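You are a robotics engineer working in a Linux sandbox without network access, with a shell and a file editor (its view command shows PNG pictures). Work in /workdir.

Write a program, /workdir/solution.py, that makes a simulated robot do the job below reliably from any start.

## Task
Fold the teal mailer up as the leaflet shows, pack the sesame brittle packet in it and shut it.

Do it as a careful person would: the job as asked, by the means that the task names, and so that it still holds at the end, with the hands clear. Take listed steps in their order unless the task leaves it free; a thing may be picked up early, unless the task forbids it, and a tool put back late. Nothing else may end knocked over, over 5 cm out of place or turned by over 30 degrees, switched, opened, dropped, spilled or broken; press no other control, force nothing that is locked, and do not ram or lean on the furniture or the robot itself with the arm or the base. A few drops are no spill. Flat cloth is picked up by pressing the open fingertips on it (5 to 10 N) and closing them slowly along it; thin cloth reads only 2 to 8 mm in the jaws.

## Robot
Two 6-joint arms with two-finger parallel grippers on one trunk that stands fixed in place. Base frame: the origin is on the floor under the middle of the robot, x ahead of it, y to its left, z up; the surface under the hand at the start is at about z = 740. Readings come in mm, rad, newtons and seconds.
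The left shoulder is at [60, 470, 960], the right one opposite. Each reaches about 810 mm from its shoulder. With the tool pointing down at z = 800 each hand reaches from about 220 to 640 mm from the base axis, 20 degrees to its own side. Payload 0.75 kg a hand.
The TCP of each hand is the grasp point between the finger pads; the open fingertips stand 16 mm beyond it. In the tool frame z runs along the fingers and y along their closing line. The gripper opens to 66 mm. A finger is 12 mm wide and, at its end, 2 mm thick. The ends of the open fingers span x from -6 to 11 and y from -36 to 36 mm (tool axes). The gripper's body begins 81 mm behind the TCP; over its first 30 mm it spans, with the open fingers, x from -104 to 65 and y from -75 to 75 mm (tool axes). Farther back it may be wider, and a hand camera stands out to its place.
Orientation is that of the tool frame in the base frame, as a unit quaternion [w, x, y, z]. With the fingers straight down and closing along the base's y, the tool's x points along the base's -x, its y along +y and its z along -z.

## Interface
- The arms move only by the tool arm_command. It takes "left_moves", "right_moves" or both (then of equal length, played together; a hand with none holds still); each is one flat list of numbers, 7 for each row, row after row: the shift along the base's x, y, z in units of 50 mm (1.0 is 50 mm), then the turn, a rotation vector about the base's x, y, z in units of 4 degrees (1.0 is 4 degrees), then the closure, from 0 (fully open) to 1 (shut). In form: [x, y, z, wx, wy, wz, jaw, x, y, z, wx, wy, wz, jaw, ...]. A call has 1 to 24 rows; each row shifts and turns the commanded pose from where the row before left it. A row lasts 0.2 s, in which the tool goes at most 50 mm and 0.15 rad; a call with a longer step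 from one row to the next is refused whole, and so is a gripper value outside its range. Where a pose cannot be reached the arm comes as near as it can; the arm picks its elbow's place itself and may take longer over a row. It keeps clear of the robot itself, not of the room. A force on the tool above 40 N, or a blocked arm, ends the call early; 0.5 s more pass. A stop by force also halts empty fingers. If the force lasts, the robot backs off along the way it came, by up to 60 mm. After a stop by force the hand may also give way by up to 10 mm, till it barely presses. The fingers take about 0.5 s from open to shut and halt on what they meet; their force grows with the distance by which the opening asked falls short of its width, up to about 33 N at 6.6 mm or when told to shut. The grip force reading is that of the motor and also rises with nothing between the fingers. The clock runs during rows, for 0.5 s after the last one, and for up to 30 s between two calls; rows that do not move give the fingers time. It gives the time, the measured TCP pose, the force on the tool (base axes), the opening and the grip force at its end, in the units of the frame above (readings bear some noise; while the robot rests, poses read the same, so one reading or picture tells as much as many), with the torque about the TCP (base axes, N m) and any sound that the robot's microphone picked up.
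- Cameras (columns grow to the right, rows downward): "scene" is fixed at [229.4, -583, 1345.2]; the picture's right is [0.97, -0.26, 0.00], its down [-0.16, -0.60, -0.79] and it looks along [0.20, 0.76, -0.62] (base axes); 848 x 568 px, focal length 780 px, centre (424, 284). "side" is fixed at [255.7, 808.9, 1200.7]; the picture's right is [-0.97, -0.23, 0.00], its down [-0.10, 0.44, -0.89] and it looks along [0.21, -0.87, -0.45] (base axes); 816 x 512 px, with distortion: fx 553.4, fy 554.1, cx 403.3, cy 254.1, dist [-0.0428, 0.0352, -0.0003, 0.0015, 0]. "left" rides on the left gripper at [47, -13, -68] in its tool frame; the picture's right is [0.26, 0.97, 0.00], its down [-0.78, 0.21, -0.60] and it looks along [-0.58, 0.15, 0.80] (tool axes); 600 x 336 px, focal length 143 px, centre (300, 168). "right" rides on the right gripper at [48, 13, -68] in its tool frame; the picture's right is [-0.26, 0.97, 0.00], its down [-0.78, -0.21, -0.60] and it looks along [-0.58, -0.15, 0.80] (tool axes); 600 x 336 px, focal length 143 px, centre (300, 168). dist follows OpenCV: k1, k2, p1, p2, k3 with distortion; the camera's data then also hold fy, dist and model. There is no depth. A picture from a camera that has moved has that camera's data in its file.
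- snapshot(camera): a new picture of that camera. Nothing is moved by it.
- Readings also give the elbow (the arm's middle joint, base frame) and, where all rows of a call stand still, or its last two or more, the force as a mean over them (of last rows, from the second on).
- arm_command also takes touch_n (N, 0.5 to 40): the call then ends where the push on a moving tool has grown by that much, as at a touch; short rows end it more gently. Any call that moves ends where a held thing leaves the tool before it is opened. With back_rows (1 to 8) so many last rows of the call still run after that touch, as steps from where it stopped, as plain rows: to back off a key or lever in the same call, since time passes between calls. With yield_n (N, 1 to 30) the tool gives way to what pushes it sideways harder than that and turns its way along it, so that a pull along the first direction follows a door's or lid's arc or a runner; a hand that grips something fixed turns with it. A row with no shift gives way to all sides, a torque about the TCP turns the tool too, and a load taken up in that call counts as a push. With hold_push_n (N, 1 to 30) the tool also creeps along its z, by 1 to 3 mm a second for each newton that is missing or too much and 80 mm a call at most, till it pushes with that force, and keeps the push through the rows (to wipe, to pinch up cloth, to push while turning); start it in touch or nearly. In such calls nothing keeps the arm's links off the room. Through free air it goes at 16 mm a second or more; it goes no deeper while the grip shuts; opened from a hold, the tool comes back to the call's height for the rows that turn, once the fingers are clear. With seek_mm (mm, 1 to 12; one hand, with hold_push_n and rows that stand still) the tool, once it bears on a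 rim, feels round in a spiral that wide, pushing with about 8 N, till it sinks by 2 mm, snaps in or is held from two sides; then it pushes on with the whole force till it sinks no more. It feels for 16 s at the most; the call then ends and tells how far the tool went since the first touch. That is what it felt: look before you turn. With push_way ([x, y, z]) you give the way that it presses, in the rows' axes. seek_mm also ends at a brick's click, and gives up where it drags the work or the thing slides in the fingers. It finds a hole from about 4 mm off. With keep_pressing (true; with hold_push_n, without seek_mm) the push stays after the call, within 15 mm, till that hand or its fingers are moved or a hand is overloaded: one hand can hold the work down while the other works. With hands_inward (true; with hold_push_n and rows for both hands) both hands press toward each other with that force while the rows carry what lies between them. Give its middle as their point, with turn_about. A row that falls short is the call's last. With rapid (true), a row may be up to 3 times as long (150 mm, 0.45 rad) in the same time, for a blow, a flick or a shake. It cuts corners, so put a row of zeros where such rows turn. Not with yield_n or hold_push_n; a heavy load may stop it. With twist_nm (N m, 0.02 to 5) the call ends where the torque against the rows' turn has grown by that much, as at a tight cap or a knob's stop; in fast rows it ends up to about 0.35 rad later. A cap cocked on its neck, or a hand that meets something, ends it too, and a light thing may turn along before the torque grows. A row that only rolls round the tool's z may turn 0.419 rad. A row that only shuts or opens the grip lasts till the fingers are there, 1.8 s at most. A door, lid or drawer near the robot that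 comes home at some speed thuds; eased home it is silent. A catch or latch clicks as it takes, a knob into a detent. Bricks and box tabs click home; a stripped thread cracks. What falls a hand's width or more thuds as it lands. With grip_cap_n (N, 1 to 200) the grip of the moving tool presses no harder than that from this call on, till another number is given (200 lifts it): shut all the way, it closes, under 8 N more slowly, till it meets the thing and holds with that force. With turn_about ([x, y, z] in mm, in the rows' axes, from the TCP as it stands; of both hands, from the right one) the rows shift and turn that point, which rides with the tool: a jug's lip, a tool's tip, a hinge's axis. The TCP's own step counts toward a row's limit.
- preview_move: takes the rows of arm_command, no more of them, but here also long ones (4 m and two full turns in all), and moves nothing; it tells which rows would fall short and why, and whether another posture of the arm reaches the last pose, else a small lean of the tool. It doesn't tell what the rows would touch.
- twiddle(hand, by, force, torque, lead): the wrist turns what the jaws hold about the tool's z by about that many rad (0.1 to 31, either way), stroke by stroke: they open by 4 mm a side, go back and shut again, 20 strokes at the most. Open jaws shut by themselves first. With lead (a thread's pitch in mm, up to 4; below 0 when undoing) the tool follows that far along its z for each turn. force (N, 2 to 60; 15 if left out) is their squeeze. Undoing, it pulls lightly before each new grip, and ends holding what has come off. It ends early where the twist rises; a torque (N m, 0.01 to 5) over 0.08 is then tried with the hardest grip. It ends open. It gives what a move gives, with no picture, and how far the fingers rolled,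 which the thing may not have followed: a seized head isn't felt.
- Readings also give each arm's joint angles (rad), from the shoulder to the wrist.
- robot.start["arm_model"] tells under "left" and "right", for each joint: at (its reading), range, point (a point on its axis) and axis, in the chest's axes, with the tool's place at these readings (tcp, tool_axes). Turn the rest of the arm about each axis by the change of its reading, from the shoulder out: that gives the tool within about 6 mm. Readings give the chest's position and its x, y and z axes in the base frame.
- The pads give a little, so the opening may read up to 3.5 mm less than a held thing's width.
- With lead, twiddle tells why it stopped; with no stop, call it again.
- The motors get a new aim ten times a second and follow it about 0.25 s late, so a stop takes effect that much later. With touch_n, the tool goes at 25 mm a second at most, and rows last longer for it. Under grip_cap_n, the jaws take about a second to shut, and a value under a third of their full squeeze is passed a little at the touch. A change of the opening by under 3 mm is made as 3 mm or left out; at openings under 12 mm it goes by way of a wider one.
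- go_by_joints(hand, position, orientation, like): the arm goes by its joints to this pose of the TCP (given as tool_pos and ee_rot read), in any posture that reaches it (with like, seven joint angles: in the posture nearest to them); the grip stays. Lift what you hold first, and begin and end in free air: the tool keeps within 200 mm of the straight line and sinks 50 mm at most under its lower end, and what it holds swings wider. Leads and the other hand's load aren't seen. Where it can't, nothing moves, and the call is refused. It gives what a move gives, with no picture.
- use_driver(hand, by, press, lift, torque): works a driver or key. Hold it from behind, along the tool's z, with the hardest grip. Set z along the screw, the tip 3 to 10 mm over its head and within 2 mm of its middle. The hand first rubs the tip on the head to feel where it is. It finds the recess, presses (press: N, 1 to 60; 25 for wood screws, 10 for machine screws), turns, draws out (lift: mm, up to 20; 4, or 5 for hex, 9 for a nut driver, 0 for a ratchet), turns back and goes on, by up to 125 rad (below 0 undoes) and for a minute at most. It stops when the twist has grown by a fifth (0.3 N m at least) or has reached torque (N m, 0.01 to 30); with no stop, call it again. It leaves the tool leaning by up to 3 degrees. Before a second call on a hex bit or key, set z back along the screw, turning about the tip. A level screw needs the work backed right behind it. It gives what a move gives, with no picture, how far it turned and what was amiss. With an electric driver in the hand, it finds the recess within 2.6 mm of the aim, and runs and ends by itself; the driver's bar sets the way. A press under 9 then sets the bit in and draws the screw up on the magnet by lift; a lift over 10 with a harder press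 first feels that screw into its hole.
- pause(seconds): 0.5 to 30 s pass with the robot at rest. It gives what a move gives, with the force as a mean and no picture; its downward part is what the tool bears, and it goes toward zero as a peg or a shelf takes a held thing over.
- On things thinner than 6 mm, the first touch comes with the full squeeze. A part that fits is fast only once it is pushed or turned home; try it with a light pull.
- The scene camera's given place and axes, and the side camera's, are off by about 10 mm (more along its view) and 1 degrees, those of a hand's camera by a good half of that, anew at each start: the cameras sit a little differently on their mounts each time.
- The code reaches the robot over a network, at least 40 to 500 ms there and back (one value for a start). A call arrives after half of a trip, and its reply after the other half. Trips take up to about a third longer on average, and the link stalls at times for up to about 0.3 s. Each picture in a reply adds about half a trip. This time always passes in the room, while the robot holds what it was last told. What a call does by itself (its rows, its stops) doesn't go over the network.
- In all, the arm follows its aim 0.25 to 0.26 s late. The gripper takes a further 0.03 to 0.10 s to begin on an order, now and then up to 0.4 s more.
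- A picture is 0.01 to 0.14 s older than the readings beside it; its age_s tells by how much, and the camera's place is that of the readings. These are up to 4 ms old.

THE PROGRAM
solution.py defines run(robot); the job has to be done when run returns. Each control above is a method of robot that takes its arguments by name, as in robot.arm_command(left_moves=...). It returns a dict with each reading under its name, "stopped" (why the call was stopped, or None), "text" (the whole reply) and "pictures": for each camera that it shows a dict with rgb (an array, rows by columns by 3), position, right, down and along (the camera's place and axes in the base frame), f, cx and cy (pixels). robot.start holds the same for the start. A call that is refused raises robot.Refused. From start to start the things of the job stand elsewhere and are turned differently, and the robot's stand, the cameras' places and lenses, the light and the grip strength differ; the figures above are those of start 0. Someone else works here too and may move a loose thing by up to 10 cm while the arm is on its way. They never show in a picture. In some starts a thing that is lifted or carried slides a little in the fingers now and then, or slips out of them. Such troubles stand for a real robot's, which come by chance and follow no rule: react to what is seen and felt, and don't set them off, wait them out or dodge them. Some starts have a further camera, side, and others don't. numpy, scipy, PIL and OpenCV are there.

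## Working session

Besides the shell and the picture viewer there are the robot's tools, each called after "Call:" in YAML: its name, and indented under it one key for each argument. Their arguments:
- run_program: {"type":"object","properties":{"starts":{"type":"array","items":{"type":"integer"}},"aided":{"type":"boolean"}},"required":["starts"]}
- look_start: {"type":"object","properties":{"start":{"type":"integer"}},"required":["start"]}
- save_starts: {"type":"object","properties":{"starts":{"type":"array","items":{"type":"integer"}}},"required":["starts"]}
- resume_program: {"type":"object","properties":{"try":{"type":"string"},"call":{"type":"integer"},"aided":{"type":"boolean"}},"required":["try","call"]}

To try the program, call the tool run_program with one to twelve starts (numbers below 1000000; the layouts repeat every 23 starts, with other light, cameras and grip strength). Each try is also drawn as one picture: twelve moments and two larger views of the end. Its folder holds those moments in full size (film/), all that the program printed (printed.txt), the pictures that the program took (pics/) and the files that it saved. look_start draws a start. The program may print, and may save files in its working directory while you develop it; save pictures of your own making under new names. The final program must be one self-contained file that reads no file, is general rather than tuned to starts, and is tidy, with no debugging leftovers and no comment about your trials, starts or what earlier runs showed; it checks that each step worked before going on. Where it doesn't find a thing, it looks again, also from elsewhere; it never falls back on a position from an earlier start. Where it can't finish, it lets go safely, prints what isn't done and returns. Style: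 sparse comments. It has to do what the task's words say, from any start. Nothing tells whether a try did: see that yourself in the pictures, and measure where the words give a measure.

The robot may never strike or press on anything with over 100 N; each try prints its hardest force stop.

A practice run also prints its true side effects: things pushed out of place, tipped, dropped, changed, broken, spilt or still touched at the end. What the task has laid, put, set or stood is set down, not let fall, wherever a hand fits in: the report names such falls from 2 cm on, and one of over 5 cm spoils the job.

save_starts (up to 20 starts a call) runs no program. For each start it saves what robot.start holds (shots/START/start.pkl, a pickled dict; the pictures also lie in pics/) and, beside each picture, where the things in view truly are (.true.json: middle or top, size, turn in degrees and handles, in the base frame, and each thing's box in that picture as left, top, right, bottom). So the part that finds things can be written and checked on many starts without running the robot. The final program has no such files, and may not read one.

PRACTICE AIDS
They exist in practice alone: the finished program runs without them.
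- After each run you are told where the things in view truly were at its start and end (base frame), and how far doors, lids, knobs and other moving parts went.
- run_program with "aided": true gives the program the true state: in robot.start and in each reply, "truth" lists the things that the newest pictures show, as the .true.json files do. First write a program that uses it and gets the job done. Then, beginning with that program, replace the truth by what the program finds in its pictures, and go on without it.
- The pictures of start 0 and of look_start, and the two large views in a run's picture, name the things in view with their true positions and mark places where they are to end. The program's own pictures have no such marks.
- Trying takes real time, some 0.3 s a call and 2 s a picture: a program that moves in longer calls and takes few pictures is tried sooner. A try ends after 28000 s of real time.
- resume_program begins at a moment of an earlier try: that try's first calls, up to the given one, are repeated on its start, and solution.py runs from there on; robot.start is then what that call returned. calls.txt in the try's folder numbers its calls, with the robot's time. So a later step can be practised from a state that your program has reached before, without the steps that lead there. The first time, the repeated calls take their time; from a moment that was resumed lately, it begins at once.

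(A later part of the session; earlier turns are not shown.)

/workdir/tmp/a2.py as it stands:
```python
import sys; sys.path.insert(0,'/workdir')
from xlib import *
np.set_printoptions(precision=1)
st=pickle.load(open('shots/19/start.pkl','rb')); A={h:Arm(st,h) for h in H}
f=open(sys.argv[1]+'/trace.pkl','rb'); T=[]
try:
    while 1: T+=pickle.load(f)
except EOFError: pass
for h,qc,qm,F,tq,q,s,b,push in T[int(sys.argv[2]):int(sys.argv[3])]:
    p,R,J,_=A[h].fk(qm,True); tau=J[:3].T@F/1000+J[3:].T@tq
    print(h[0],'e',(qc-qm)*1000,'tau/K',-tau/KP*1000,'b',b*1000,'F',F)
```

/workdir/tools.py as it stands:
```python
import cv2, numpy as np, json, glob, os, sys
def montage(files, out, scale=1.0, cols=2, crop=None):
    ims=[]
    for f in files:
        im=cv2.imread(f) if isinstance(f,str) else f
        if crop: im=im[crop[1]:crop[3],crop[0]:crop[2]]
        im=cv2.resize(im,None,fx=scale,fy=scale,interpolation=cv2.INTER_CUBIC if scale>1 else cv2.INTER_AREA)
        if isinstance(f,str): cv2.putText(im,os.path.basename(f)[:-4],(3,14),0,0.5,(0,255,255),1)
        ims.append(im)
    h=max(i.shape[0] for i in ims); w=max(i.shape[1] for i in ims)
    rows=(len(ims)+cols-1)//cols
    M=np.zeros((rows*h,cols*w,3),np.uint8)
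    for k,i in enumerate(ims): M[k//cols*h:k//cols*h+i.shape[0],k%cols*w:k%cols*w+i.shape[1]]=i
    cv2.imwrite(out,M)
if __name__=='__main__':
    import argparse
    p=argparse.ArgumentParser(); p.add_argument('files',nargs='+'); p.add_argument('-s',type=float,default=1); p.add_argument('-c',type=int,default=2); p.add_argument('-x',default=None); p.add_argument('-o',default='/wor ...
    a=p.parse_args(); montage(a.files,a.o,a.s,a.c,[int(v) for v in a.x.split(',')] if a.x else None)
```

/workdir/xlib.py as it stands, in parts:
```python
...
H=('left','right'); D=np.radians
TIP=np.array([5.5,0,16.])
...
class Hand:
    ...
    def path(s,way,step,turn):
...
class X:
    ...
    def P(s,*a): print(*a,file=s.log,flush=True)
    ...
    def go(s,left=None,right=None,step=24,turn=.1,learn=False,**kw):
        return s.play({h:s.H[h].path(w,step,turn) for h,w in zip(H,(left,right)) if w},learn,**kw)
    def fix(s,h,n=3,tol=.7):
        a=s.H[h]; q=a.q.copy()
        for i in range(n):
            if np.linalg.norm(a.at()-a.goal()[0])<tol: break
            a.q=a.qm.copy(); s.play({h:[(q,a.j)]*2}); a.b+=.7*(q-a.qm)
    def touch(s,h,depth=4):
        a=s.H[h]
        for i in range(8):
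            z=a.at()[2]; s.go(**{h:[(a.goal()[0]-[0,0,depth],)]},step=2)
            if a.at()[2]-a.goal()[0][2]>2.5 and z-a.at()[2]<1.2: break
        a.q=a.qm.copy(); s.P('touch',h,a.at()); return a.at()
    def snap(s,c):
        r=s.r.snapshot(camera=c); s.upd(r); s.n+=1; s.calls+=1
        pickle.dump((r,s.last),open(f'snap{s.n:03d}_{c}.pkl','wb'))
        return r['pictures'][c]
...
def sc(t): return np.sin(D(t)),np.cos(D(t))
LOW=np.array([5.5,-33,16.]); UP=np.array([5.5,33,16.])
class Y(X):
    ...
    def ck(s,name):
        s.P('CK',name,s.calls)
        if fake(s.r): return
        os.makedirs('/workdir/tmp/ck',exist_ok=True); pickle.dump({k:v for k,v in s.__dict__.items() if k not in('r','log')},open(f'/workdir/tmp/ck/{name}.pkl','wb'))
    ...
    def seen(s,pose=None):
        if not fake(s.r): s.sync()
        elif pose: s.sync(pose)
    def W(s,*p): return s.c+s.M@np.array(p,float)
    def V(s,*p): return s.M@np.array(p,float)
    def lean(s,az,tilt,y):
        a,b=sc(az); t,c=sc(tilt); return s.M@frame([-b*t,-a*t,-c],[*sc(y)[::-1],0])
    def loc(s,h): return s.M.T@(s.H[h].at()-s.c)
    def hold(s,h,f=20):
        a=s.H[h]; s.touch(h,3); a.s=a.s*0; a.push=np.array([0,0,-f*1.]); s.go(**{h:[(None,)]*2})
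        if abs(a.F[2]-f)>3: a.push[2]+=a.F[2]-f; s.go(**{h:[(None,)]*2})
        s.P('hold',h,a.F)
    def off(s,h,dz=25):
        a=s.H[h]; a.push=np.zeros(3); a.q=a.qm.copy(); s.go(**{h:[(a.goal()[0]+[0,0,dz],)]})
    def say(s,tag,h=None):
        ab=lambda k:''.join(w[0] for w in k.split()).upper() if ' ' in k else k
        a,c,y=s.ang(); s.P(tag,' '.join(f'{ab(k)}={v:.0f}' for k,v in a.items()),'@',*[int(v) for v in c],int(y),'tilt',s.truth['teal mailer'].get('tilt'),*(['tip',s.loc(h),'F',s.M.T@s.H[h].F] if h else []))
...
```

Call:
resume_program:
  try: "runs/019_start19"
  call: 10
  aided: true

```text
start 19: the program crashed; ended at 76 s after 29 calls; force stops 0; side effects: none; picture: runs/020_start19/film.png
truly, at the start (base frame, mm): teal mailer middle [420.0, -13.0, 741.0], turned 4.0 degrees; sesame brittle packet middle [466.0, -183.0, 753.0], turned -156.0 degrees; teal mailer inside top [420.0, -9.0, 743.0], turned 4.0 degrees; pleated sleeve middle [505.0, -400.0, 782.0], turned 90.0 degrees; carbon cartridge middle [395.0, -365.0, 776.0], turned 90.0 degrees; teal mailer left lid wing middle [315.0, 141.0, 741.0], turned to 0.0 degrees (shut 90.0, open 0.0); teal mailer left back ear middle [309.0, 59.0, 741.0], turned to 0.0 degrees (shut 90.0, open 0.0); teal mailer lid middle [409.0, 146.0, 741.0], turned to -0.0 degrees (shut 90.0, open 0.0); teal mailer back wall middle [414.0, 67.0, 741.0], turned to -0.0 degrees (shut 90.0, open 0.0); teal mailer tuck flap middle [404.0, 221.0, 741.0], turned to -0.0 degrees (shut 90.0, open 0.0); teal mailer left outer wall middle [308.0, -21.0, 741.0], turned to -0.0 degrees (shut 90.0, open 0.0); teal mailer left wall top middle [278.0, -23.0, 741.0], turned to 0.0 degrees (shut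 90.0, open 0.0); teal mailer left inner wall middle [249.0, -25.0, 741.0], turned to 0.0 degrees (shut 90.0, open 0.0); teal mailer right lid wing middle [502.0, 154.0, 741.0], turned to 0.0 degrees (shut 90.0, open 0.0); teal mailer right back ear middle [520.0, 73.0, 741.0], turned to 0.0 degrees (shut 90.0, open 0.0); filter lever middle [286.0, -360.0, 749.0], turned -120.0 degrees
truly, at the end (base frame, mm): teal mailer middle [389.0, 38.0, 742.0], turned 3.0 degrees; sesame brittle packet middle [468.0, -187.0, 753.0], turned -151.0 degrees; teal mailer inside top [389.0, 42.0, 743.0], turned 3.0 degrees; teal mailer front wall middle [393.0, -42.0, 742.0], turned to 0.4 degrees (shut 90.0, open 0.0); teal mailer right front ear middle [499.0, -36.0, 742.0], turned to 0.1 degrees (shut 90.0, open 0.0); teal mailer left front ear middle [287.0, -47.0, 742.0], turned to 0.3 degrees (shut 90.0, open 0.0); carbon cartridge middle [395.0, -365.0, 776.0], turned 90.0 degrees; teal mailer right outer wall middle [501.0, 44.0, 742.0], turned to 0.0 degrees (shut 90.0, open 0.0); teal mailer left outer wall middle [277.0, 32.0, 742.0], turned to 0.0 degrees (shut 90.0, open 0.0); teal mailer right wall top middle [531.0, 45.0, 742.0], turned to 0.0 degrees (shut 90.0, open 0.0); teal mailer left wall top middle [247.0, 30.0, 742.0], turned to -0.0 degrees (shut 90.0, open 0.0); teal mailer back wall middle [385.0, 118.0, 742.0], turned to -0.0 degrees (shut 90.0, open 0.0); teal mailer right inner wall middle [560.0, 47.0, 742.0], turned to 0.0 degrees (shut 90.0, open 0.0); filter lever middle [286.0, -360.0, 749.0], turned -120.0 degrees; pleated sleeve middle [505.0, -400.0, 782.0], turned 90.0 degrees; teal mailer left inner wall middle [217.0, 29.0, 742.0], turned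 to -0.0 degrees (shut 90.0, open 0.0)
truly, parts that move: teal mailer left lid wing turns from 90 (shut) to 0 (open) degrees: 0 at the start, 0 to 0.5 on the way, 0.5 at the end; teal mailer left back ear turns from 90 (shut) to 0 (open) degrees: 0 at the start, 0 to 0.3 on the way, 0.3 at the end; teal mailer lid turns from 90 (shut) to 0 (open) degrees: -0 at the start, -0 to 12.7 on the way, 2.2 at the end; teal mailer back wall turns from 90 (shut) to 0 (open) degrees: -0 at the start, -0.1 to 11.7 on the way, -0 at the end; teal mailer tuck flap turns from 90 (shut) to 0 (open) degrees: -0 at the start, -0 to 4.1 on the way, 0.5 at the end; teal mailer left outer wall turns from 90 (shut) to 0 (open) degrees: -0 at the start, -0 to 0.2 on the way, 0 at the end; teal mailer left wall top turns from 90 (shut) to 0 (open) degrees: 0 at the start, 0 to 0 on the way, -0 at the end; teal mailer left inner wall turns from 90 (shut) to 0 (open) degrees: 0 at the start, 0 to 0 on the way, -0 at the end
Traceback (most recent call last):
  File "solution.py", line 21, in run
    x.go(left=[arc(t,r0-25,1,1.5) for t in (a-5,a)],step=10); x.say(a,'left')
    ~~~~^^^^^^^^^^^^^^^^^^^^^^^^^^^^^^^^^^^^^^^^^^^^^^^^^^^^
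  File "/workdir/xlib.py", line 76, in go
    return s.play({h:s.H[h].path(w,step,turn) for h,w in zip(H,(left,right)) if w},learn,**kw)
                     ~~~~~~~~~~~^^^^^^^^^^^^^
  File "/workdir/xlib.py", line 36, in path
    if e>1: raise Exception(f'unreachable {s.h} {p1} {e} {q}')
            ^^^^^^^^^^^^^^^^^^^^^^^^^^^^^^^^^^^^^^^^^^^^^^^^^^
Exception: unreachable left [391.6 -77.6 805.5] 6.652391321507112 [1.  1.2 0.3 0.2 1.3 1. ]
```

```bash
cd /workdir && R=$(ls -d runs/* | tail -1); cat $R/log.txt | cut -c1-250; python3 tools.py $R/film/0[3-9]*.png $R/film/10*.png -s 0.6 -c 4
```

```text
touch right [387.4  33.6 742.7]
hold right [ 0.1  0.6 25. ]
touch left [367.3 322.3 740.1]
contact  @ 391 61 3 tilt 0 tip [  0.1 270.3  -0.1] F [-18.1  27.6  19.8]
10 lid=7 BW=5 TF=2 @ 391 61 3 tilt 0 tip [  1.9 266.3  39.6] F [-1.6  8.8 -6. ]
20 lid=13 BW=12 TF=4 @ 391 61 3 tilt 0 tip [  1.9 254.6  76.6] F [ 0.1  4.9 -5.9]
30 lid=2 @ 391 61 3 tilt 0 tip [ -0.2 232.6 109.7] F [ 0.2  0.4 -6. ]
40 lid=2 @ 391 61 3 tilt 0 tip [ -1.6 211.4 138.1] F [ 0.2  0.7 -6. ]
50 lid=2 @ 391 61 3 tilt 0 tip [ -2.4 185.2 158.1] F [-6.8  5.3 -1. ]
60 lid=2 @ 391 61 3 tilt 0 tip [ -0.3 152.  168.9] F [-6.8  5.7 -2.4]
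75 lid=2 @ 391 61 3 tilt 0 tip [ -0.8 103.9 188.8] F [-7.   7.1 -1.5]
90 lid=2 @ 391 61 3 tilt 0 tip [ -1.9  52.6 194. ] F [-6.9  9.  -1.8]
105 lid=2 @ 391 61 3 tilt 0 tip [ -1.3   2.5 186.7] F [-8.  10.6 -2.5]
115 lid=2 @ 391 61 3 tilt 0 tip [ -1.4 -28.9 173.2] F [-8.5 11.8 -2. ]
CK b 34
free lid=2 @ 389 38 3 tilt 0 tip [ -1.5 -30.2 173.1] F [-6.7  8.7 -1.1]
125 lid=2 @ 389 38 3 tilt 0 tip [ -2.3 -54.9 149.8] F [-8.7 13.  -1.6]
135 lid=2 @ 389 38 3 tilt 0 tip [ -2.4 -79.3 127.4] F [-9.6 15.6 -0.8]
145 lid=2 @ 389 38 3 tilt 0 tip [  -2.4 -100.1  101.4] F [-11.1  17.7  -1.6]
155 lid=2 @ 389 38 3 tilt 0 tip [  -1.6 -116.2   72.1] F [-6.5 11.8  1. ]
```

View /workdir/tmp/m.png

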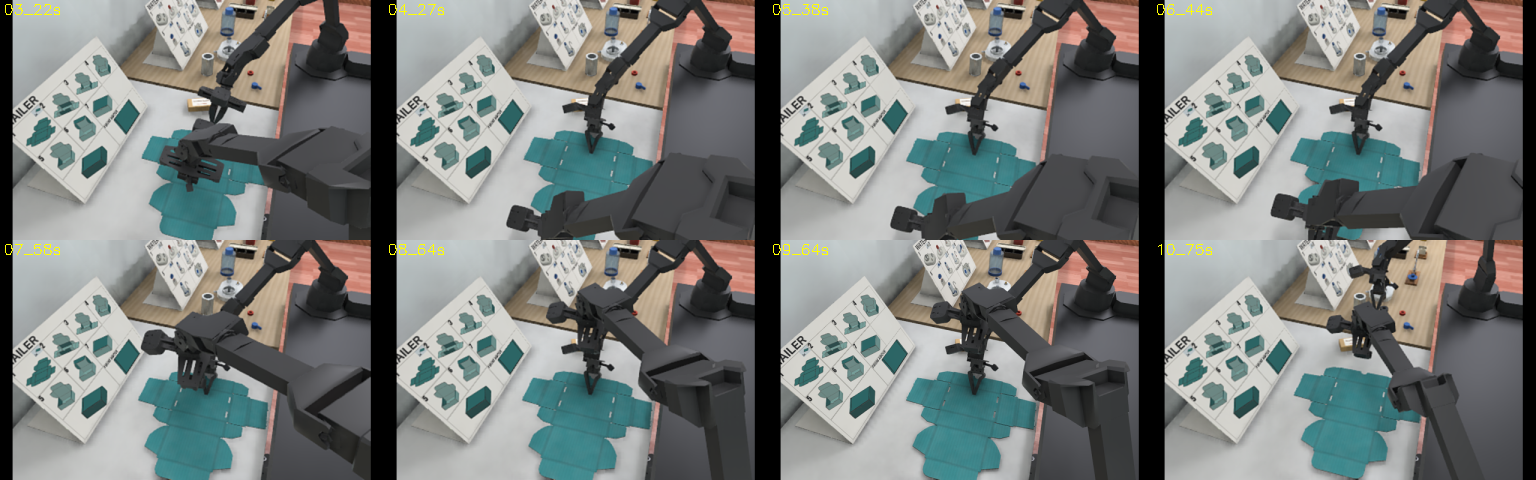

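```bash
cd /workdir && sed -i "s/print(h\[0\],'e'.*/print(h[0],'tip',p+R@TIP,'e',(qc-qm)*1000,'s',s.astype(int),'F',F,'j5 %.2f'%qm[4])/" tmp/a2.py && python3 tmp/a2.py runs/020_start19 0 12; python3 tmp/a2.py runs/020_start19 12 60 | grep '^r'
```

```text
l tip [370.  295.4 751.8] e [-0.2 -3.7  1.8  1.6 -4.1  0.4] s [-1  1  1  1 -1 -1] F [ 3.5 -1.6  3. ] j5 0.51
r tip [385.3  27.  743.2] e [  4.3  14.6 -13.8   3.6  -4.7 -10.2] s [ 1  1 -1  1 -1 -1] F [ -6.8 -10.3  13.8] j5 0.56
r tip [386.   30.6 743.1] e [  2.1   6.  -12.   -6.4   3.9   3.1] s [ 1  1 -1  1 -1 -1] F [ -8.5 -10.1  10.7] j5 0.57
r tip [386.1  31.2 742.9] e [  3.3  10.5 -13.3 -12.6  -0.7  11.3] s [ 1  1 -1  1 -1 -1] F [-6.9 -9.9 11.3] j5 0.57
r tip [386.8  32.1 742.8] e [  3.5  14.6 -12.4 -14.3  -1.8  11.2] s [ 1  1 -1  1 -1 -1] F [ -9.1 -10.9  14.9] j5 0.57
r tip [387.4  33.6 742.7] e [  3.3  17.6  -8.5 -12.7  -5.2   6.5] s [ 1  1 -1  1 -1 -1] F [ -9.  -11.2  16.9] j5 0.57
r tip [387.7  33.6 742.5] e [  2.5  50.   19.1 -28.5  -8.6  -6.6] s [0 0 0 0 0 0] F [ 0.1  0.6 25. ] j5 0.57
l tip [368.1 292.7 753.7] e [  0.6 -10.   -6.9  -2.5  -1.4   7.5] s [-1  1  1  1 -1 -1] F [-3.3  0.9  1.3] j5 0.54
l tip [368.7 291.8 752.9] e [ 0.9 -4.8 -6.  -4.4 -6.   9.5] s [-1  1  1  1 -1 -1] F [-1.8  0.6  3.3] j5 0.53
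l tip [369.  291.8 752.6] e [  2.1   2.9  -5.8   1.4 -12.4   0.9] s [-1  1  1  1 -1 -1] F [-6.8  3.6 12.5] j5 0.53
l tip [369.3 291.8 752.5] e [  3.3  11.8  -7.    6.3 -17.1 -14.8] s [-1  1  1  1 -1 -1] F [-11.    6.5  23.4] j5 0.53
l tip [373.9 287.3 751.9] e [ 41.4   4.4 -27.7  25.5  -6.3  -8.6] s [ 1  1 -1 -1 -1  1] F [-19.5  26.6  19.8] j5 0.53
r tip [ 397.8 -211.5  883.9] e [ -4.6 -37.  -12.    5.1   6.7  -5.1] s [-1 -1 -1 -1  1  1] F [-1.1  1.3 -7.8] j5 0.93
```

```bash
cd /workdir && cat >> xlib.py <<'E'
    def hover(s,h,u,v,R,j,tip,z=6,via=None):
        a=s.H[h]; a.push=np.zeros(3); a.tip=tip.copy()
        s.go(**{h:(via or [])+[(s.W(u,v,z+45),R,j),(s.W(u,v,z+18),)]},learn=True)
        s.go(**{h:[(s.W(u,v,z),)]},step=4,learn=True); s.fix(h,2,1.2)
    def radial(s,h,d,f,n=3):
        a=s.H[h]
E
cat > solution.py <<'E'
import sys; sys.path.insert(0,'/workdir')
from xlib import *
def run(robot):
    x=Y(robot,'a'); W,V,lean=x.W,x.V,x.lean
    x.go(right=[(W(30,-150,100),)])
    x.hover('left',-20,-36,lean(100,35,0),1,TIP,9); x.hold('left',22); x.seen(); x.snap('left')
    x.hover('right',30,-118,lean(-90,25,90),0,LOW); x.snap('right')
    z0=x.touch('right',2)[2]-740
    def edge(h,d,u,v0,v1):
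        a=x.H[h]; a.push=np.array([0,0,0.]); x.go(**{h:[(W(u,v1,z0),)]},step=2); a.q=a.qm.copy(); x.say('contact',h); return x.loc(h)[1]
    r0=-54-edge('right',1,30,-118,-103)
    def arc(t,r,fr=0,ft=0,d=-1,u=30):
        s,c=sc(t); return (W(u,d*(54+r*c),z0+r*s),None,None,V(0,d*(-fr*c-ft*s),-fr*s+ft*c))
    x.go(right=[arc(0,r0,12,0)])
    for a,ft in ((10,4),(20,7),(30,7),(40,7),(50,6),(60,5)):
        x.go(right=[arc(t,r0,12,ft) for t in (a-5,a)],step=3); x.say(a,'right'); x.P('   L',x.L.F)
    x.go(right=[arc(t,r0,3,0) for t in (50,40,30)]+[arc(25,r0+12)],step=6); x.say('released','right')
    x.off('left',12); x.hover('left',-20,22,lean(100,35,0),1,TIP,9); x.hold('left',22); x.seen(); x.say('held')
    x.go(right=[arc(3,r0+12),arc(3,r0-4)],learn=True)
    for a in (30,60,90,120,150,165,175):
        x.go(right=[arc(t,r0-(6 if t<40 else 10),0,3) for t in (a-20,a-10,a)],step=6); x.say(a,'right')
        if a in (90,150,175):
            x.go(right=[arc(t,r0-10) for t in range(a,20,-15)],step=12); x.say('  back','right'); x.go(right=[arc(t,r0-10) for t in range(35,a-10,15)],step=12) if a<175 else 0
    x.snap('scene'); x.ck('b')
E
python3 dry.py 19 | head
```

```text
call 21 line [7] {'hands': 7.68}
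call 30 line [14] {'hands': 2.11}
call 31 line [16] {'hands': 2.65}
call 32 line [16] {'hands': 3.28}
call 33 line [16] {'hands': 0.1}
call 34 line [16] {'hands': -3.02}
call 35 line [16] {'hands': -5.61}
call 36 line [16] {'hands': -5.84}
call 37 line [17] {'hands': -4.6}
call 52 line [21] {'hands': 5.27}
```

```bash
cd /workdir && sed -i 's/lean(100,35,0)/lean(100,42,100)/g; s/lean(-90,25,90)/lean(-90,30,90)/' solution.py && python3 dry.py 19 | head
```

```text
call 37 line [16] {'hands': 7.91}
call 38 line [17] {'hands': 7.91}
dry ok 61
```

Call:
resume_program:
  try: "runs/019_start19"
  call: 10
  aided: true

```text
start 19: the program ran to its end; ended at 111 s after 52 calls; force stops 0; side effects: gift mailer is still touched; picture: runs/021_start19/film.png
truly, at the start (base frame, mm): teal mailer middle [420.0, -13.0, 741.0], turned 4.0 degrees; sesame brittle packet middle [466.0, -183.0, 753.0], turned -156.0 degrees; teal mailer inside top [420.0, -9.0, 743.0], turned 4.0 degrees; pleated sleeve middle [505.0, -400.0, 782.0], turned 90.0 degrees; carbon cartridge middle [395.0, -365.0, 776.0], turned 90.0 degrees; teal mailer left lid wing middle [315.0, 141.0, 741.0], turned to 0.0 degrees (shut 90.0, open 0.0); teal mailer left back ear middle [309.0, 59.0, 741.0], turned to 0.0 degrees (shut 90.0, open 0.0); teal mailer lid middle [409.0, 146.0, 741.0], turned to -0.0 degrees (shut 90.0, open 0.0); teal mailer back wall middle [414.0, 67.0, 741.0], turned to -0.0 degrees (shut 90.0, open 0.0); teal mailer tuck flap middle [404.0, 221.0, 741.0], turned to -0.0 degrees (shut 90.0, open 0.0); teal mailer left outer wall middle [308.0, -21.0, 741.0], turned to -0.0 degrees (shut 90.0, open 0.0); teal mailer left wall top middle [278.0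, -23.0, 741.0], turned to 0.0 degrees (shut 90.0, open 0.0); teal mailer left inner wall middle [249.0, -25.0, 741.0], turned to 0.0 degrees (shut 90.0, open 0.0); teal mailer right lid wing middle [502.0, 154.0, 741.0], turned to 0.0 degrees (shut 90.0, open 0.0); teal mailer right back ear middle [520.0, 73.0, 741.0], turned to 0.0 degrees (shut 90.0, open 0.0); filter lever middle [286.0, -360.0, 749.0], turned -120.0 degrees
truly, at the end (base frame, mm): teal mailer middle [385.0, 49.0, 741.0], turned 4.0 degrees; sesame brittle packet middle [466.0, -183.0, 753.0], turned -156.0 degrees; teal mailer inside top [384.0, 53.0, 743.0], turned 4.0 degrees; teal mailer back wall middle [379.0, 129.0, 741.0], turned to 0.0 degrees (shut 90.0, open 0.0); teal mailer front wall middle [390.0, -31.0, 741.0], turned to 0.0 degrees (shut 90.0, open 0.0); teal mailer right front ear middle [496.0, -23.0, 742.0], turned to 0.1 degrees (shut 90.0, open 0.0); teal mailer left back ear middle [274.0, 121.0, 742.0], turned to 0.3 degrees (shut 90.0, open 0.0); teal mailer left outer wall middle [272.0, 41.0, 742.0], turned to 0.0 degrees (shut 90.0, open 0.0); teal mailer right outer wall middle [497.0, 56.0, 742.0], turned to 0.0 degrees (shut 90.0, open 0.0); teal mailer right back ear middle [485.0, 135.0, 742.0], turned to 0.7 degrees (shut 90.0, open 0.0); teal mailer lid middle [374.0, 208.0, 742.0], turned to -0.0 degrees (shut 90.0, open 0.0); teal mailer left wall top middle [243.0, 39.0, 742.0], turned to -0.0 degrees (shut 90.0, open 0.0); teal mailer right wall top middle [527.0, 58.0, 742.0], turned to 0.0 degrees (shut 90.0, open 0.0); teal mailer left front ear middle [284.0, -37.0, 742.0], turned to 0.3 degrees (shut 90.0, open 0.0); teal mailer left lid wing middle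 [280.0, 203.0, 742.0], turned to 0.5 degrees (shut 90.0, open 0.0); teal mailer right inner wall middle [556.0, 60.0, 742.0], turned to 0.0 degrees (shut 90.0, open 0.0)
truly, parts that move: teal mailer left lid wing turns from 90 (shut) to 0 (open) degrees: 0 at the start, 0 to 0.5 on the way, 0.5 at the end; teal mailer left back ear turns from 90 (shut) to 0 (open) degrees: 0 at the start, 0 to 0.3 on the way, 0.3 at the end; teal mailer lid turns from 90 (shut) to 0 (open) degrees: -0 at the start, -0 to 0.1 on the way, -0 at the end; teal mailer back wall turns from 90 (shut) to 0 (open) degrees: -0 at the start, -0.1 to -0 on the way, 0 at the end; teal mailer tuck flap turns from 90 (shut) to 0 (open) degrees: -0 at the start, -0 to 0.1 on the way, 0.1 at the end; teal mailer left outer wall turns from 90 (shut) to 0 (open) degrees: -0 at the start, -0 to -0 on the way, 0 at the end; teal mailer left wall top turns from 90 (shut) to 0 (open) degrees: 0 at the start, 0 to 0 on the way, -0 at the end; teal mailer left inner wall turns from 90 (shut) to 0 (open) degrees: 0 at the start, 0 to 0 on the way, -0 at the end
```

```bash
cd /workdir && R=$(ls -d runs/* | tail -1); cat $R/log.txt | cut -c1-250
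```

```text
touch left [367.4   8.1 741.9]
hold left [ 2.6 -5.5 20.6]
touch right [423.  -69.3 740.9]
contact  @ 385 47 3 tilt 0 tip [  31.2 -106.3    0.8] F [-12.6 -13.3   6.6]
10 FW=6 @ 385 48 4 tilt 0 tip [  31.8 -104.8    6.6] F [ 1.6 -8.2 -8.4]
   L [ 1.6 -0.6 26.5]
20  @ 385 48 4 tilt 0 tip [ 26.4 -86.7  29.2] F [ 0.5 -0.6 -5.7]
   L [ 2.7 -4.4 23.6]
30  @ 385 48 4 tilt 0 tip [ 25.2 -83.4  34.7] F [-2.2 -1.6 -6.1]
   L [ 2.9 -3.9 23.7]
40  @ 385 48 4 tilt 0 tip [ 24.  -79.9  38.7] F [-1.6 -2.9 -4.5]
   L [ 3.3 -3.9 23.4]
50  @ 385 48 4 tilt 0 tip [ 22.8 -77.   39.8] F [-10.6 -10.1   2.4]
   L [ 2.1 -4.2 23.2]
60  @ 385 48 4 tilt 0 tip [ 21.3 -73.3  38.4] F [ -9.8 -10.2   2. ]
   L [ 2.3 -4.1 22.6]
released  @ 385 48 4 tilt 0 tip [  29.8 -112.1   25.8] F [11.3  9.3 -4.5]
touch left [364.6  65.6 741.4]
hold left [  6.9 -11.1  19.6]
held  @ 385 47 4 tilt 0
30  @ 385 48 4 tilt 0 tip [ 30.  -90.6  25.4] F [-0.8 -1.3 -6.6]
60  @ 385 48 4 tilt 0 tip [ 29.9 -69.9  40.8] F [-10.4  -9.1   1.9]
90  @ 385 48 4 tilt 0 tip [ 29.  -48.9  44.3] F [-11.  -10.4   1.9]
  back  @ 385 48 4 tilt 0 tip [ 29.9 -89.3  18.6] F [3.9 3.1 1.9]
120  @ 385 48 4 tilt 0 tip [ 27.4 -29.1  35. ] F [-13.1 -12.4   2.5]
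150  @ 385 48 4 tilt 0 tip [ 27.  -16.6  16.9] F [ -9.7 -10.6   3.2]
  back  @ 385 48 4 tilt 0 tip [ 29.5 -88.5  20.4] F [2.5 2.9 2.2]
165  @ 385 49 4 tilt 0 tip [ 27.2 -12.7   6.1] F [-12.  -12.9   4.2]
175  @ 385 49 4 tilt 0 tip [ 28.  -11.6   3.6] F [-12.8 -14.5   7.6]
  back  @ 385 49 4 tilt 0 tip [ 30.2 -89.3  18.5] F [2.4 2.7 3.3]
CK b 62
```

```bash
cd /workdir && cat > solution.py <<'E'
import sys; sys.path.insert(0,'/workdir')
from xlib import *
def run(robot):
    x=Y(robot,'a'); W,V,lean=x.W,x.V,x.lean
    x.go(left=[(W(0,200,100),)])
    x.hover('right',0,10,lean(-90,42,90),1,TIP,9); x.hold('right',20); x.seen(); x.snap('right')
    x.hover('left',0,270,lean(90,20,90),0,UP); x.snap('left')
    z0=x.touch('left',2)[2]-740
    def edge(h,u,v1):
        a=x.H[h]; a.push=np.array([0,0,0.]); x.go(**{h:[(W(u,v1,z0),)]},step=2); a.q=a.qm.copy(); x.say('contact',h); return x.loc(h)[1]
    def arc(t,r,fr=0,ft=0,d=1,u=0):
        s,c=sc(t); return (W(u,d*(54+r*c),z0+r*s),None,None,V(0,d*(-fr*c-ft*s),-fr*s+ft*c))
    r0=edge('left',0,255)-54
    x.go(left=[arc(0,r0,8,0)])
    for a in (5,10,15,20):
        x.go(left=[arc(a,r0-a*a/300,8,a/10)],step=5); x.say(a,'left')
    x.go(left=[arc(t,r0,5,0) for t in (15,10,6)]+[arc(5,r0+14)],step=6); x.say('released','left')
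    x.go(left=[(W(0,272,14),lean(90,36,90)),(W(0,272,6),)],learn=True); x.snap('left')
    z0=x.touch('left',2)[2]-740; r0=edge('left',0,251)-54; x.snap('left')
    for a in (5,10,20,30,40,50):
        x.go(left=[arc(a,r0-a*a/200,3,1)],step=5); x.say(a,'left')
    x.go(left=[arc(t,r0-8,0,0) for t in (40,30,20,12)]+[arc(6,r0+22)],step=10); x.say('released','left')
    x.off('right',15); x.go(left=[(W(0,280,130),),(W(0,140,130),)],right=[(W(0,-150,80),)])
    x.hover('left',0,80,lean(90,10,90),1,TIP,22); x.say('above')
    x.go(left=[(W(0,80,6),)],step=4); x.hold('left',10); x.say('seesaw'); x.snap('right');x.snap('scene'); x.ck('b')
E
python3 dry.py 19 | head
```

```text
dry ok 64
```

Call:
resume_program:
  try: "runs/019_start19"
  call: 10
  aided: true

```text
start 19: the program crashed; ended at 73 s after 33 calls; force stops 1, the hardest at 40 N; side effects: gift mailer is still touched; picture: runs/022_start19/film.png
truly, at the start (base frame, mm): teal mailer middle [420.0, -13.0, 741.0], turned 4.0 degrees; sesame brittle packet middle [466.0, -183.0, 753.0], turned -156.0 degrees; teal mailer inside top [420.0, -9.0, 743.0], turned 4.0 degrees; pleated sleeve middle [505.0, -400.0, 782.0], turned 90.0 degrees; carbon cartridge middle [395.0, -365.0, 776.0], turned 90.0 degrees; teal mailer left lid wing middle [315.0, 141.0, 741.0], turned to 0.0 degrees (shut 90.0, open 0.0); teal mailer left back ear middle [309.0, 59.0, 741.0], turned to 0.0 degrees (shut 90.0, open 0.0); teal mailer lid middle [409.0, 146.0, 741.0], turned to -0.0 degrees (shut 90.0, open 0.0); teal mailer back wall middle [414.0, 67.0, 741.0], turned to -0.0 degrees (shut 90.0, open 0.0); teal mailer tuck flap middle [404.0, 221.0, 741.0], turned to -0.0 degrees (shut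 90.0, open 0.0); teal mailer left outer wall middle [308.0, -21.0, 741.0], turned to -0.0 degrees (shut 90.0, open 0.0); teal mailer left wall top middle [278.0, -23.0, 741.0], turned to 0.0 degrees (shut 90.0, open 0.0); teal mailer left inner wall middle [249.0, -25.0, 741.0], turned to 0.0 degrees (shut 90.0, open 0.0); teal mailer right lid wing middle [502.0, 154.0, 741.0], turned to 0.0 degrees (shut 90.0, open 0.0); teal mailer right back ear middle [520.0, 73.0, 741.0], turned to 0.0 degrees (shut 90.0, open 0.0); filter lever middle [286.0, -360.0, 749.0], turned -120.0 degrees
truly, at the end (base frame, mm): teal mailer middle [385.0, 47.0, 741.0], turned 3.0 degrees; sesame brittle packet middle [466.0, -183.0, 753.0], turned -156.0 degrees; teal mailer inside top [385.0, 51.0, 743.0], turned 3.0 degrees; teal mailer tuck flap middle [373.0, 282.0, 742.0], turned to 1.2 degrees (shut 90.0, open 0.0); holder bar middle [385.0, 371.0, 750.0], turned -180.0 degrees; teal mailer front wall middle [389.0, -33.0, 742.0], turned to 0.2 degrees (shut 90.0, open 0.0); teal mailer back wall middle [381.0, 128.0, 742.0], turned to 0.1 degrees (shut 90.0, open 0.0); teal mailer lid middle [377.0, 207.0, 742.0], turned to -0.1 degrees (shut 90.0, open 0.0); teal mailer right outer wall middle [497.0, 53.0, 742.0], turned to 0.0 degrees (shut 90.0, open 0.0); teal mailer left outer wall middle [273.0, 42.0, 742.0], turned to 0.0 degrees (shut 90.0, open 0.0); teal mailer right lid wing middle [470.0, 213.0, 742.0], turned to 0.6 degrees (shut 90.0, open 0.0); holder bar middle [385.0, 423.0, 750.0], turned -180.0 degrees; teal mailer right front ear middle [495.0, -26.0, 742.0], turned to 0.1 degrees (shut 90.0, open 0.0); teal mailer right back ear middle [487.0, 132.0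, 742.0], turned to 0.8 degrees (shut 90.0, open 0.0); teal mailer left front ear middle [283.0, -37.0, 742.0], turned to 0.3 degrees (shut 90.0, open 0.0); teal mailer left back ear middle [275.0, 121.0, 742.0], turned to 0.3 degrees (shut 90.0, open 0.0)
truly, parts that move: teal mailer left lid wing turns from 90 (shut) to 0 (open) degrees: 0 at the start, 0 to 0.5 on the way, 0.5 at the end; teal mailer left back ear turns from 90 (shut) to 0 (open) degrees: 0 at the start, 0 to 0.3 on the way, 0.3 at the end; teal mailer lid turns from 90 (shut) to 0 (open) degrees: -0 at the start, -0.1 to 13.3 on the way, -0.1 at the end; teal mailer back wall turns from 90 (shut) to 0 (open) degrees: -0 at the start, -0.1 to 9.8 on the way, 0.1 at the end; teal mailer tuck flap turns from 90 (shut) to 0 (open) degrees: -0 at the start, -0 to 4.5 on the way, 1.2 at the end; teal mailer left outer wall turns from 90 (shut) to 0 (open) degrees: -0 at the start, -0 to -0 on the way, 0 at the end; teal mailer left wall top turns from 90 (shut) to 0 (open) degrees: 0 at the start, 0 to 0 on the way, -0 at the end; teal mailer left inner wall turns from 90 (shut) to 0 (open) degrees: 0 at the start, 0 to 0 on the way, 0 at the end
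Traceback (most recent call last):
  File "solution.py", line 19, in run
    z0=x.touch('left',2)[2]-740; r0=edge('left',0,251)-54; x.snap('left')
                                    ~~~~^^^^^^^^^^^^^^
  File "solution.py", line 10, in edge
    a=x.H[h]; a.push=np.array([0,0,0.]); x.go(**{h:[(W(u,v1,z0),)]},step=2); a.q=a.qm.copy(); x.say('contact',h); return x.loc(h)[1]
                                         ~~~~^^^^^^^^^^^^^^^^^^^^^^^^^^^^^^
  File "/workdir/xlib.py", line 76, in go
    return s.play({h:s.H[h].path(w,step,turn) for h,w in zip(H,(left,right)) if w},learn,**kw)
           ~~~~~~^^^^^^^^^^^^^^^^^^^^^^^^^^^^^^^^^^^^^^^^^^^^^^^^^^^^^^^^^^^^^^^^^^^^^^^^^^^^^
  File "/workdir/xlib.py", line 64, in play
    if r['stopped']: s.P('STOP',r['stopped']); raise Exception('stop')
                                               ^^^^^^^^^^^^^^^^^^^^^^^
Exception: stop
```

```bash
cd /workdir && R=$(ls -d runs/* | tail -1); cat $R/log.txt | cut -c1-250; ls $R/pics | head -20
```

```text
touch right [386.6  61.6 751.2]
hold right [10.2  9.5 20.2]
touch left [370.3 316.7 740.1]
contact  @ 385 48 3 tilt 0 tip [  1.1 257.8   0. ] F [-7.7  7.8  5.7]
5 lid=4 BW=3 @ 385 48 3 tilt 0 tip [  1.9 256.6  18.5] F [-3.1  9.  -6. ]
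10 lid=7 BW=5 TF=1 @ 385 47 3 tilt 0 tip [  2.1 253.7  37.3] F [-1.6  7.9 -5.8]
15 lid=10 BW=8 TF=3 @ 385 47 3 tilt 0 tip [  2.3 249.3  54.4] F [-1.8  7.4 -5.2]
20 lid=13 BW=10 TF=4 @ 385 47 3 tilt 0 tip [  2.5 243.1  71.4] F [-1.   7.8 -4.2]
released TF=1 @ 385 47 3 tilt 0 tip [  2.1 268.9  20.9] F [ 7.4 -3.1 -5. ]
touch left [371.7 319.3 739.2]
STOP stopped in row 10 (left hand): the force on the tool passed its limit at 40 N (the readings are from after the stop); the commanded pose is now the measured one
025_right.json
025_right.png
031_left.json
031_left.png
049_left.json
049_left.png
```

```bash
cd /workdir && python3 tools.py runs/022_start19/pics/025_right.png runs/022_start19/pics/031_left.png runs/021_start19/pics/*right.png runs/016_start19/pics/*right.png -s 1.3 -c 2; ls runs/021_start19/pics runs/016_start19/pics
```

```text
runs/016_start19/pics:
000_left.json
000_left.png
000_right.json
000_right.png
000_scene.json
000_scene.png
000_side.json
000_side.png
007_right.json
007_right.png
048_scene.json
048_scene.png
066_right.json
066_right.png
077_right.json
077_right.png
087_right.json
087_right.png

runs/021_start19/pics:
030_left.json
030_left.png
034_right.json
034_right.png
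081_scene.json
081_scene.png
```

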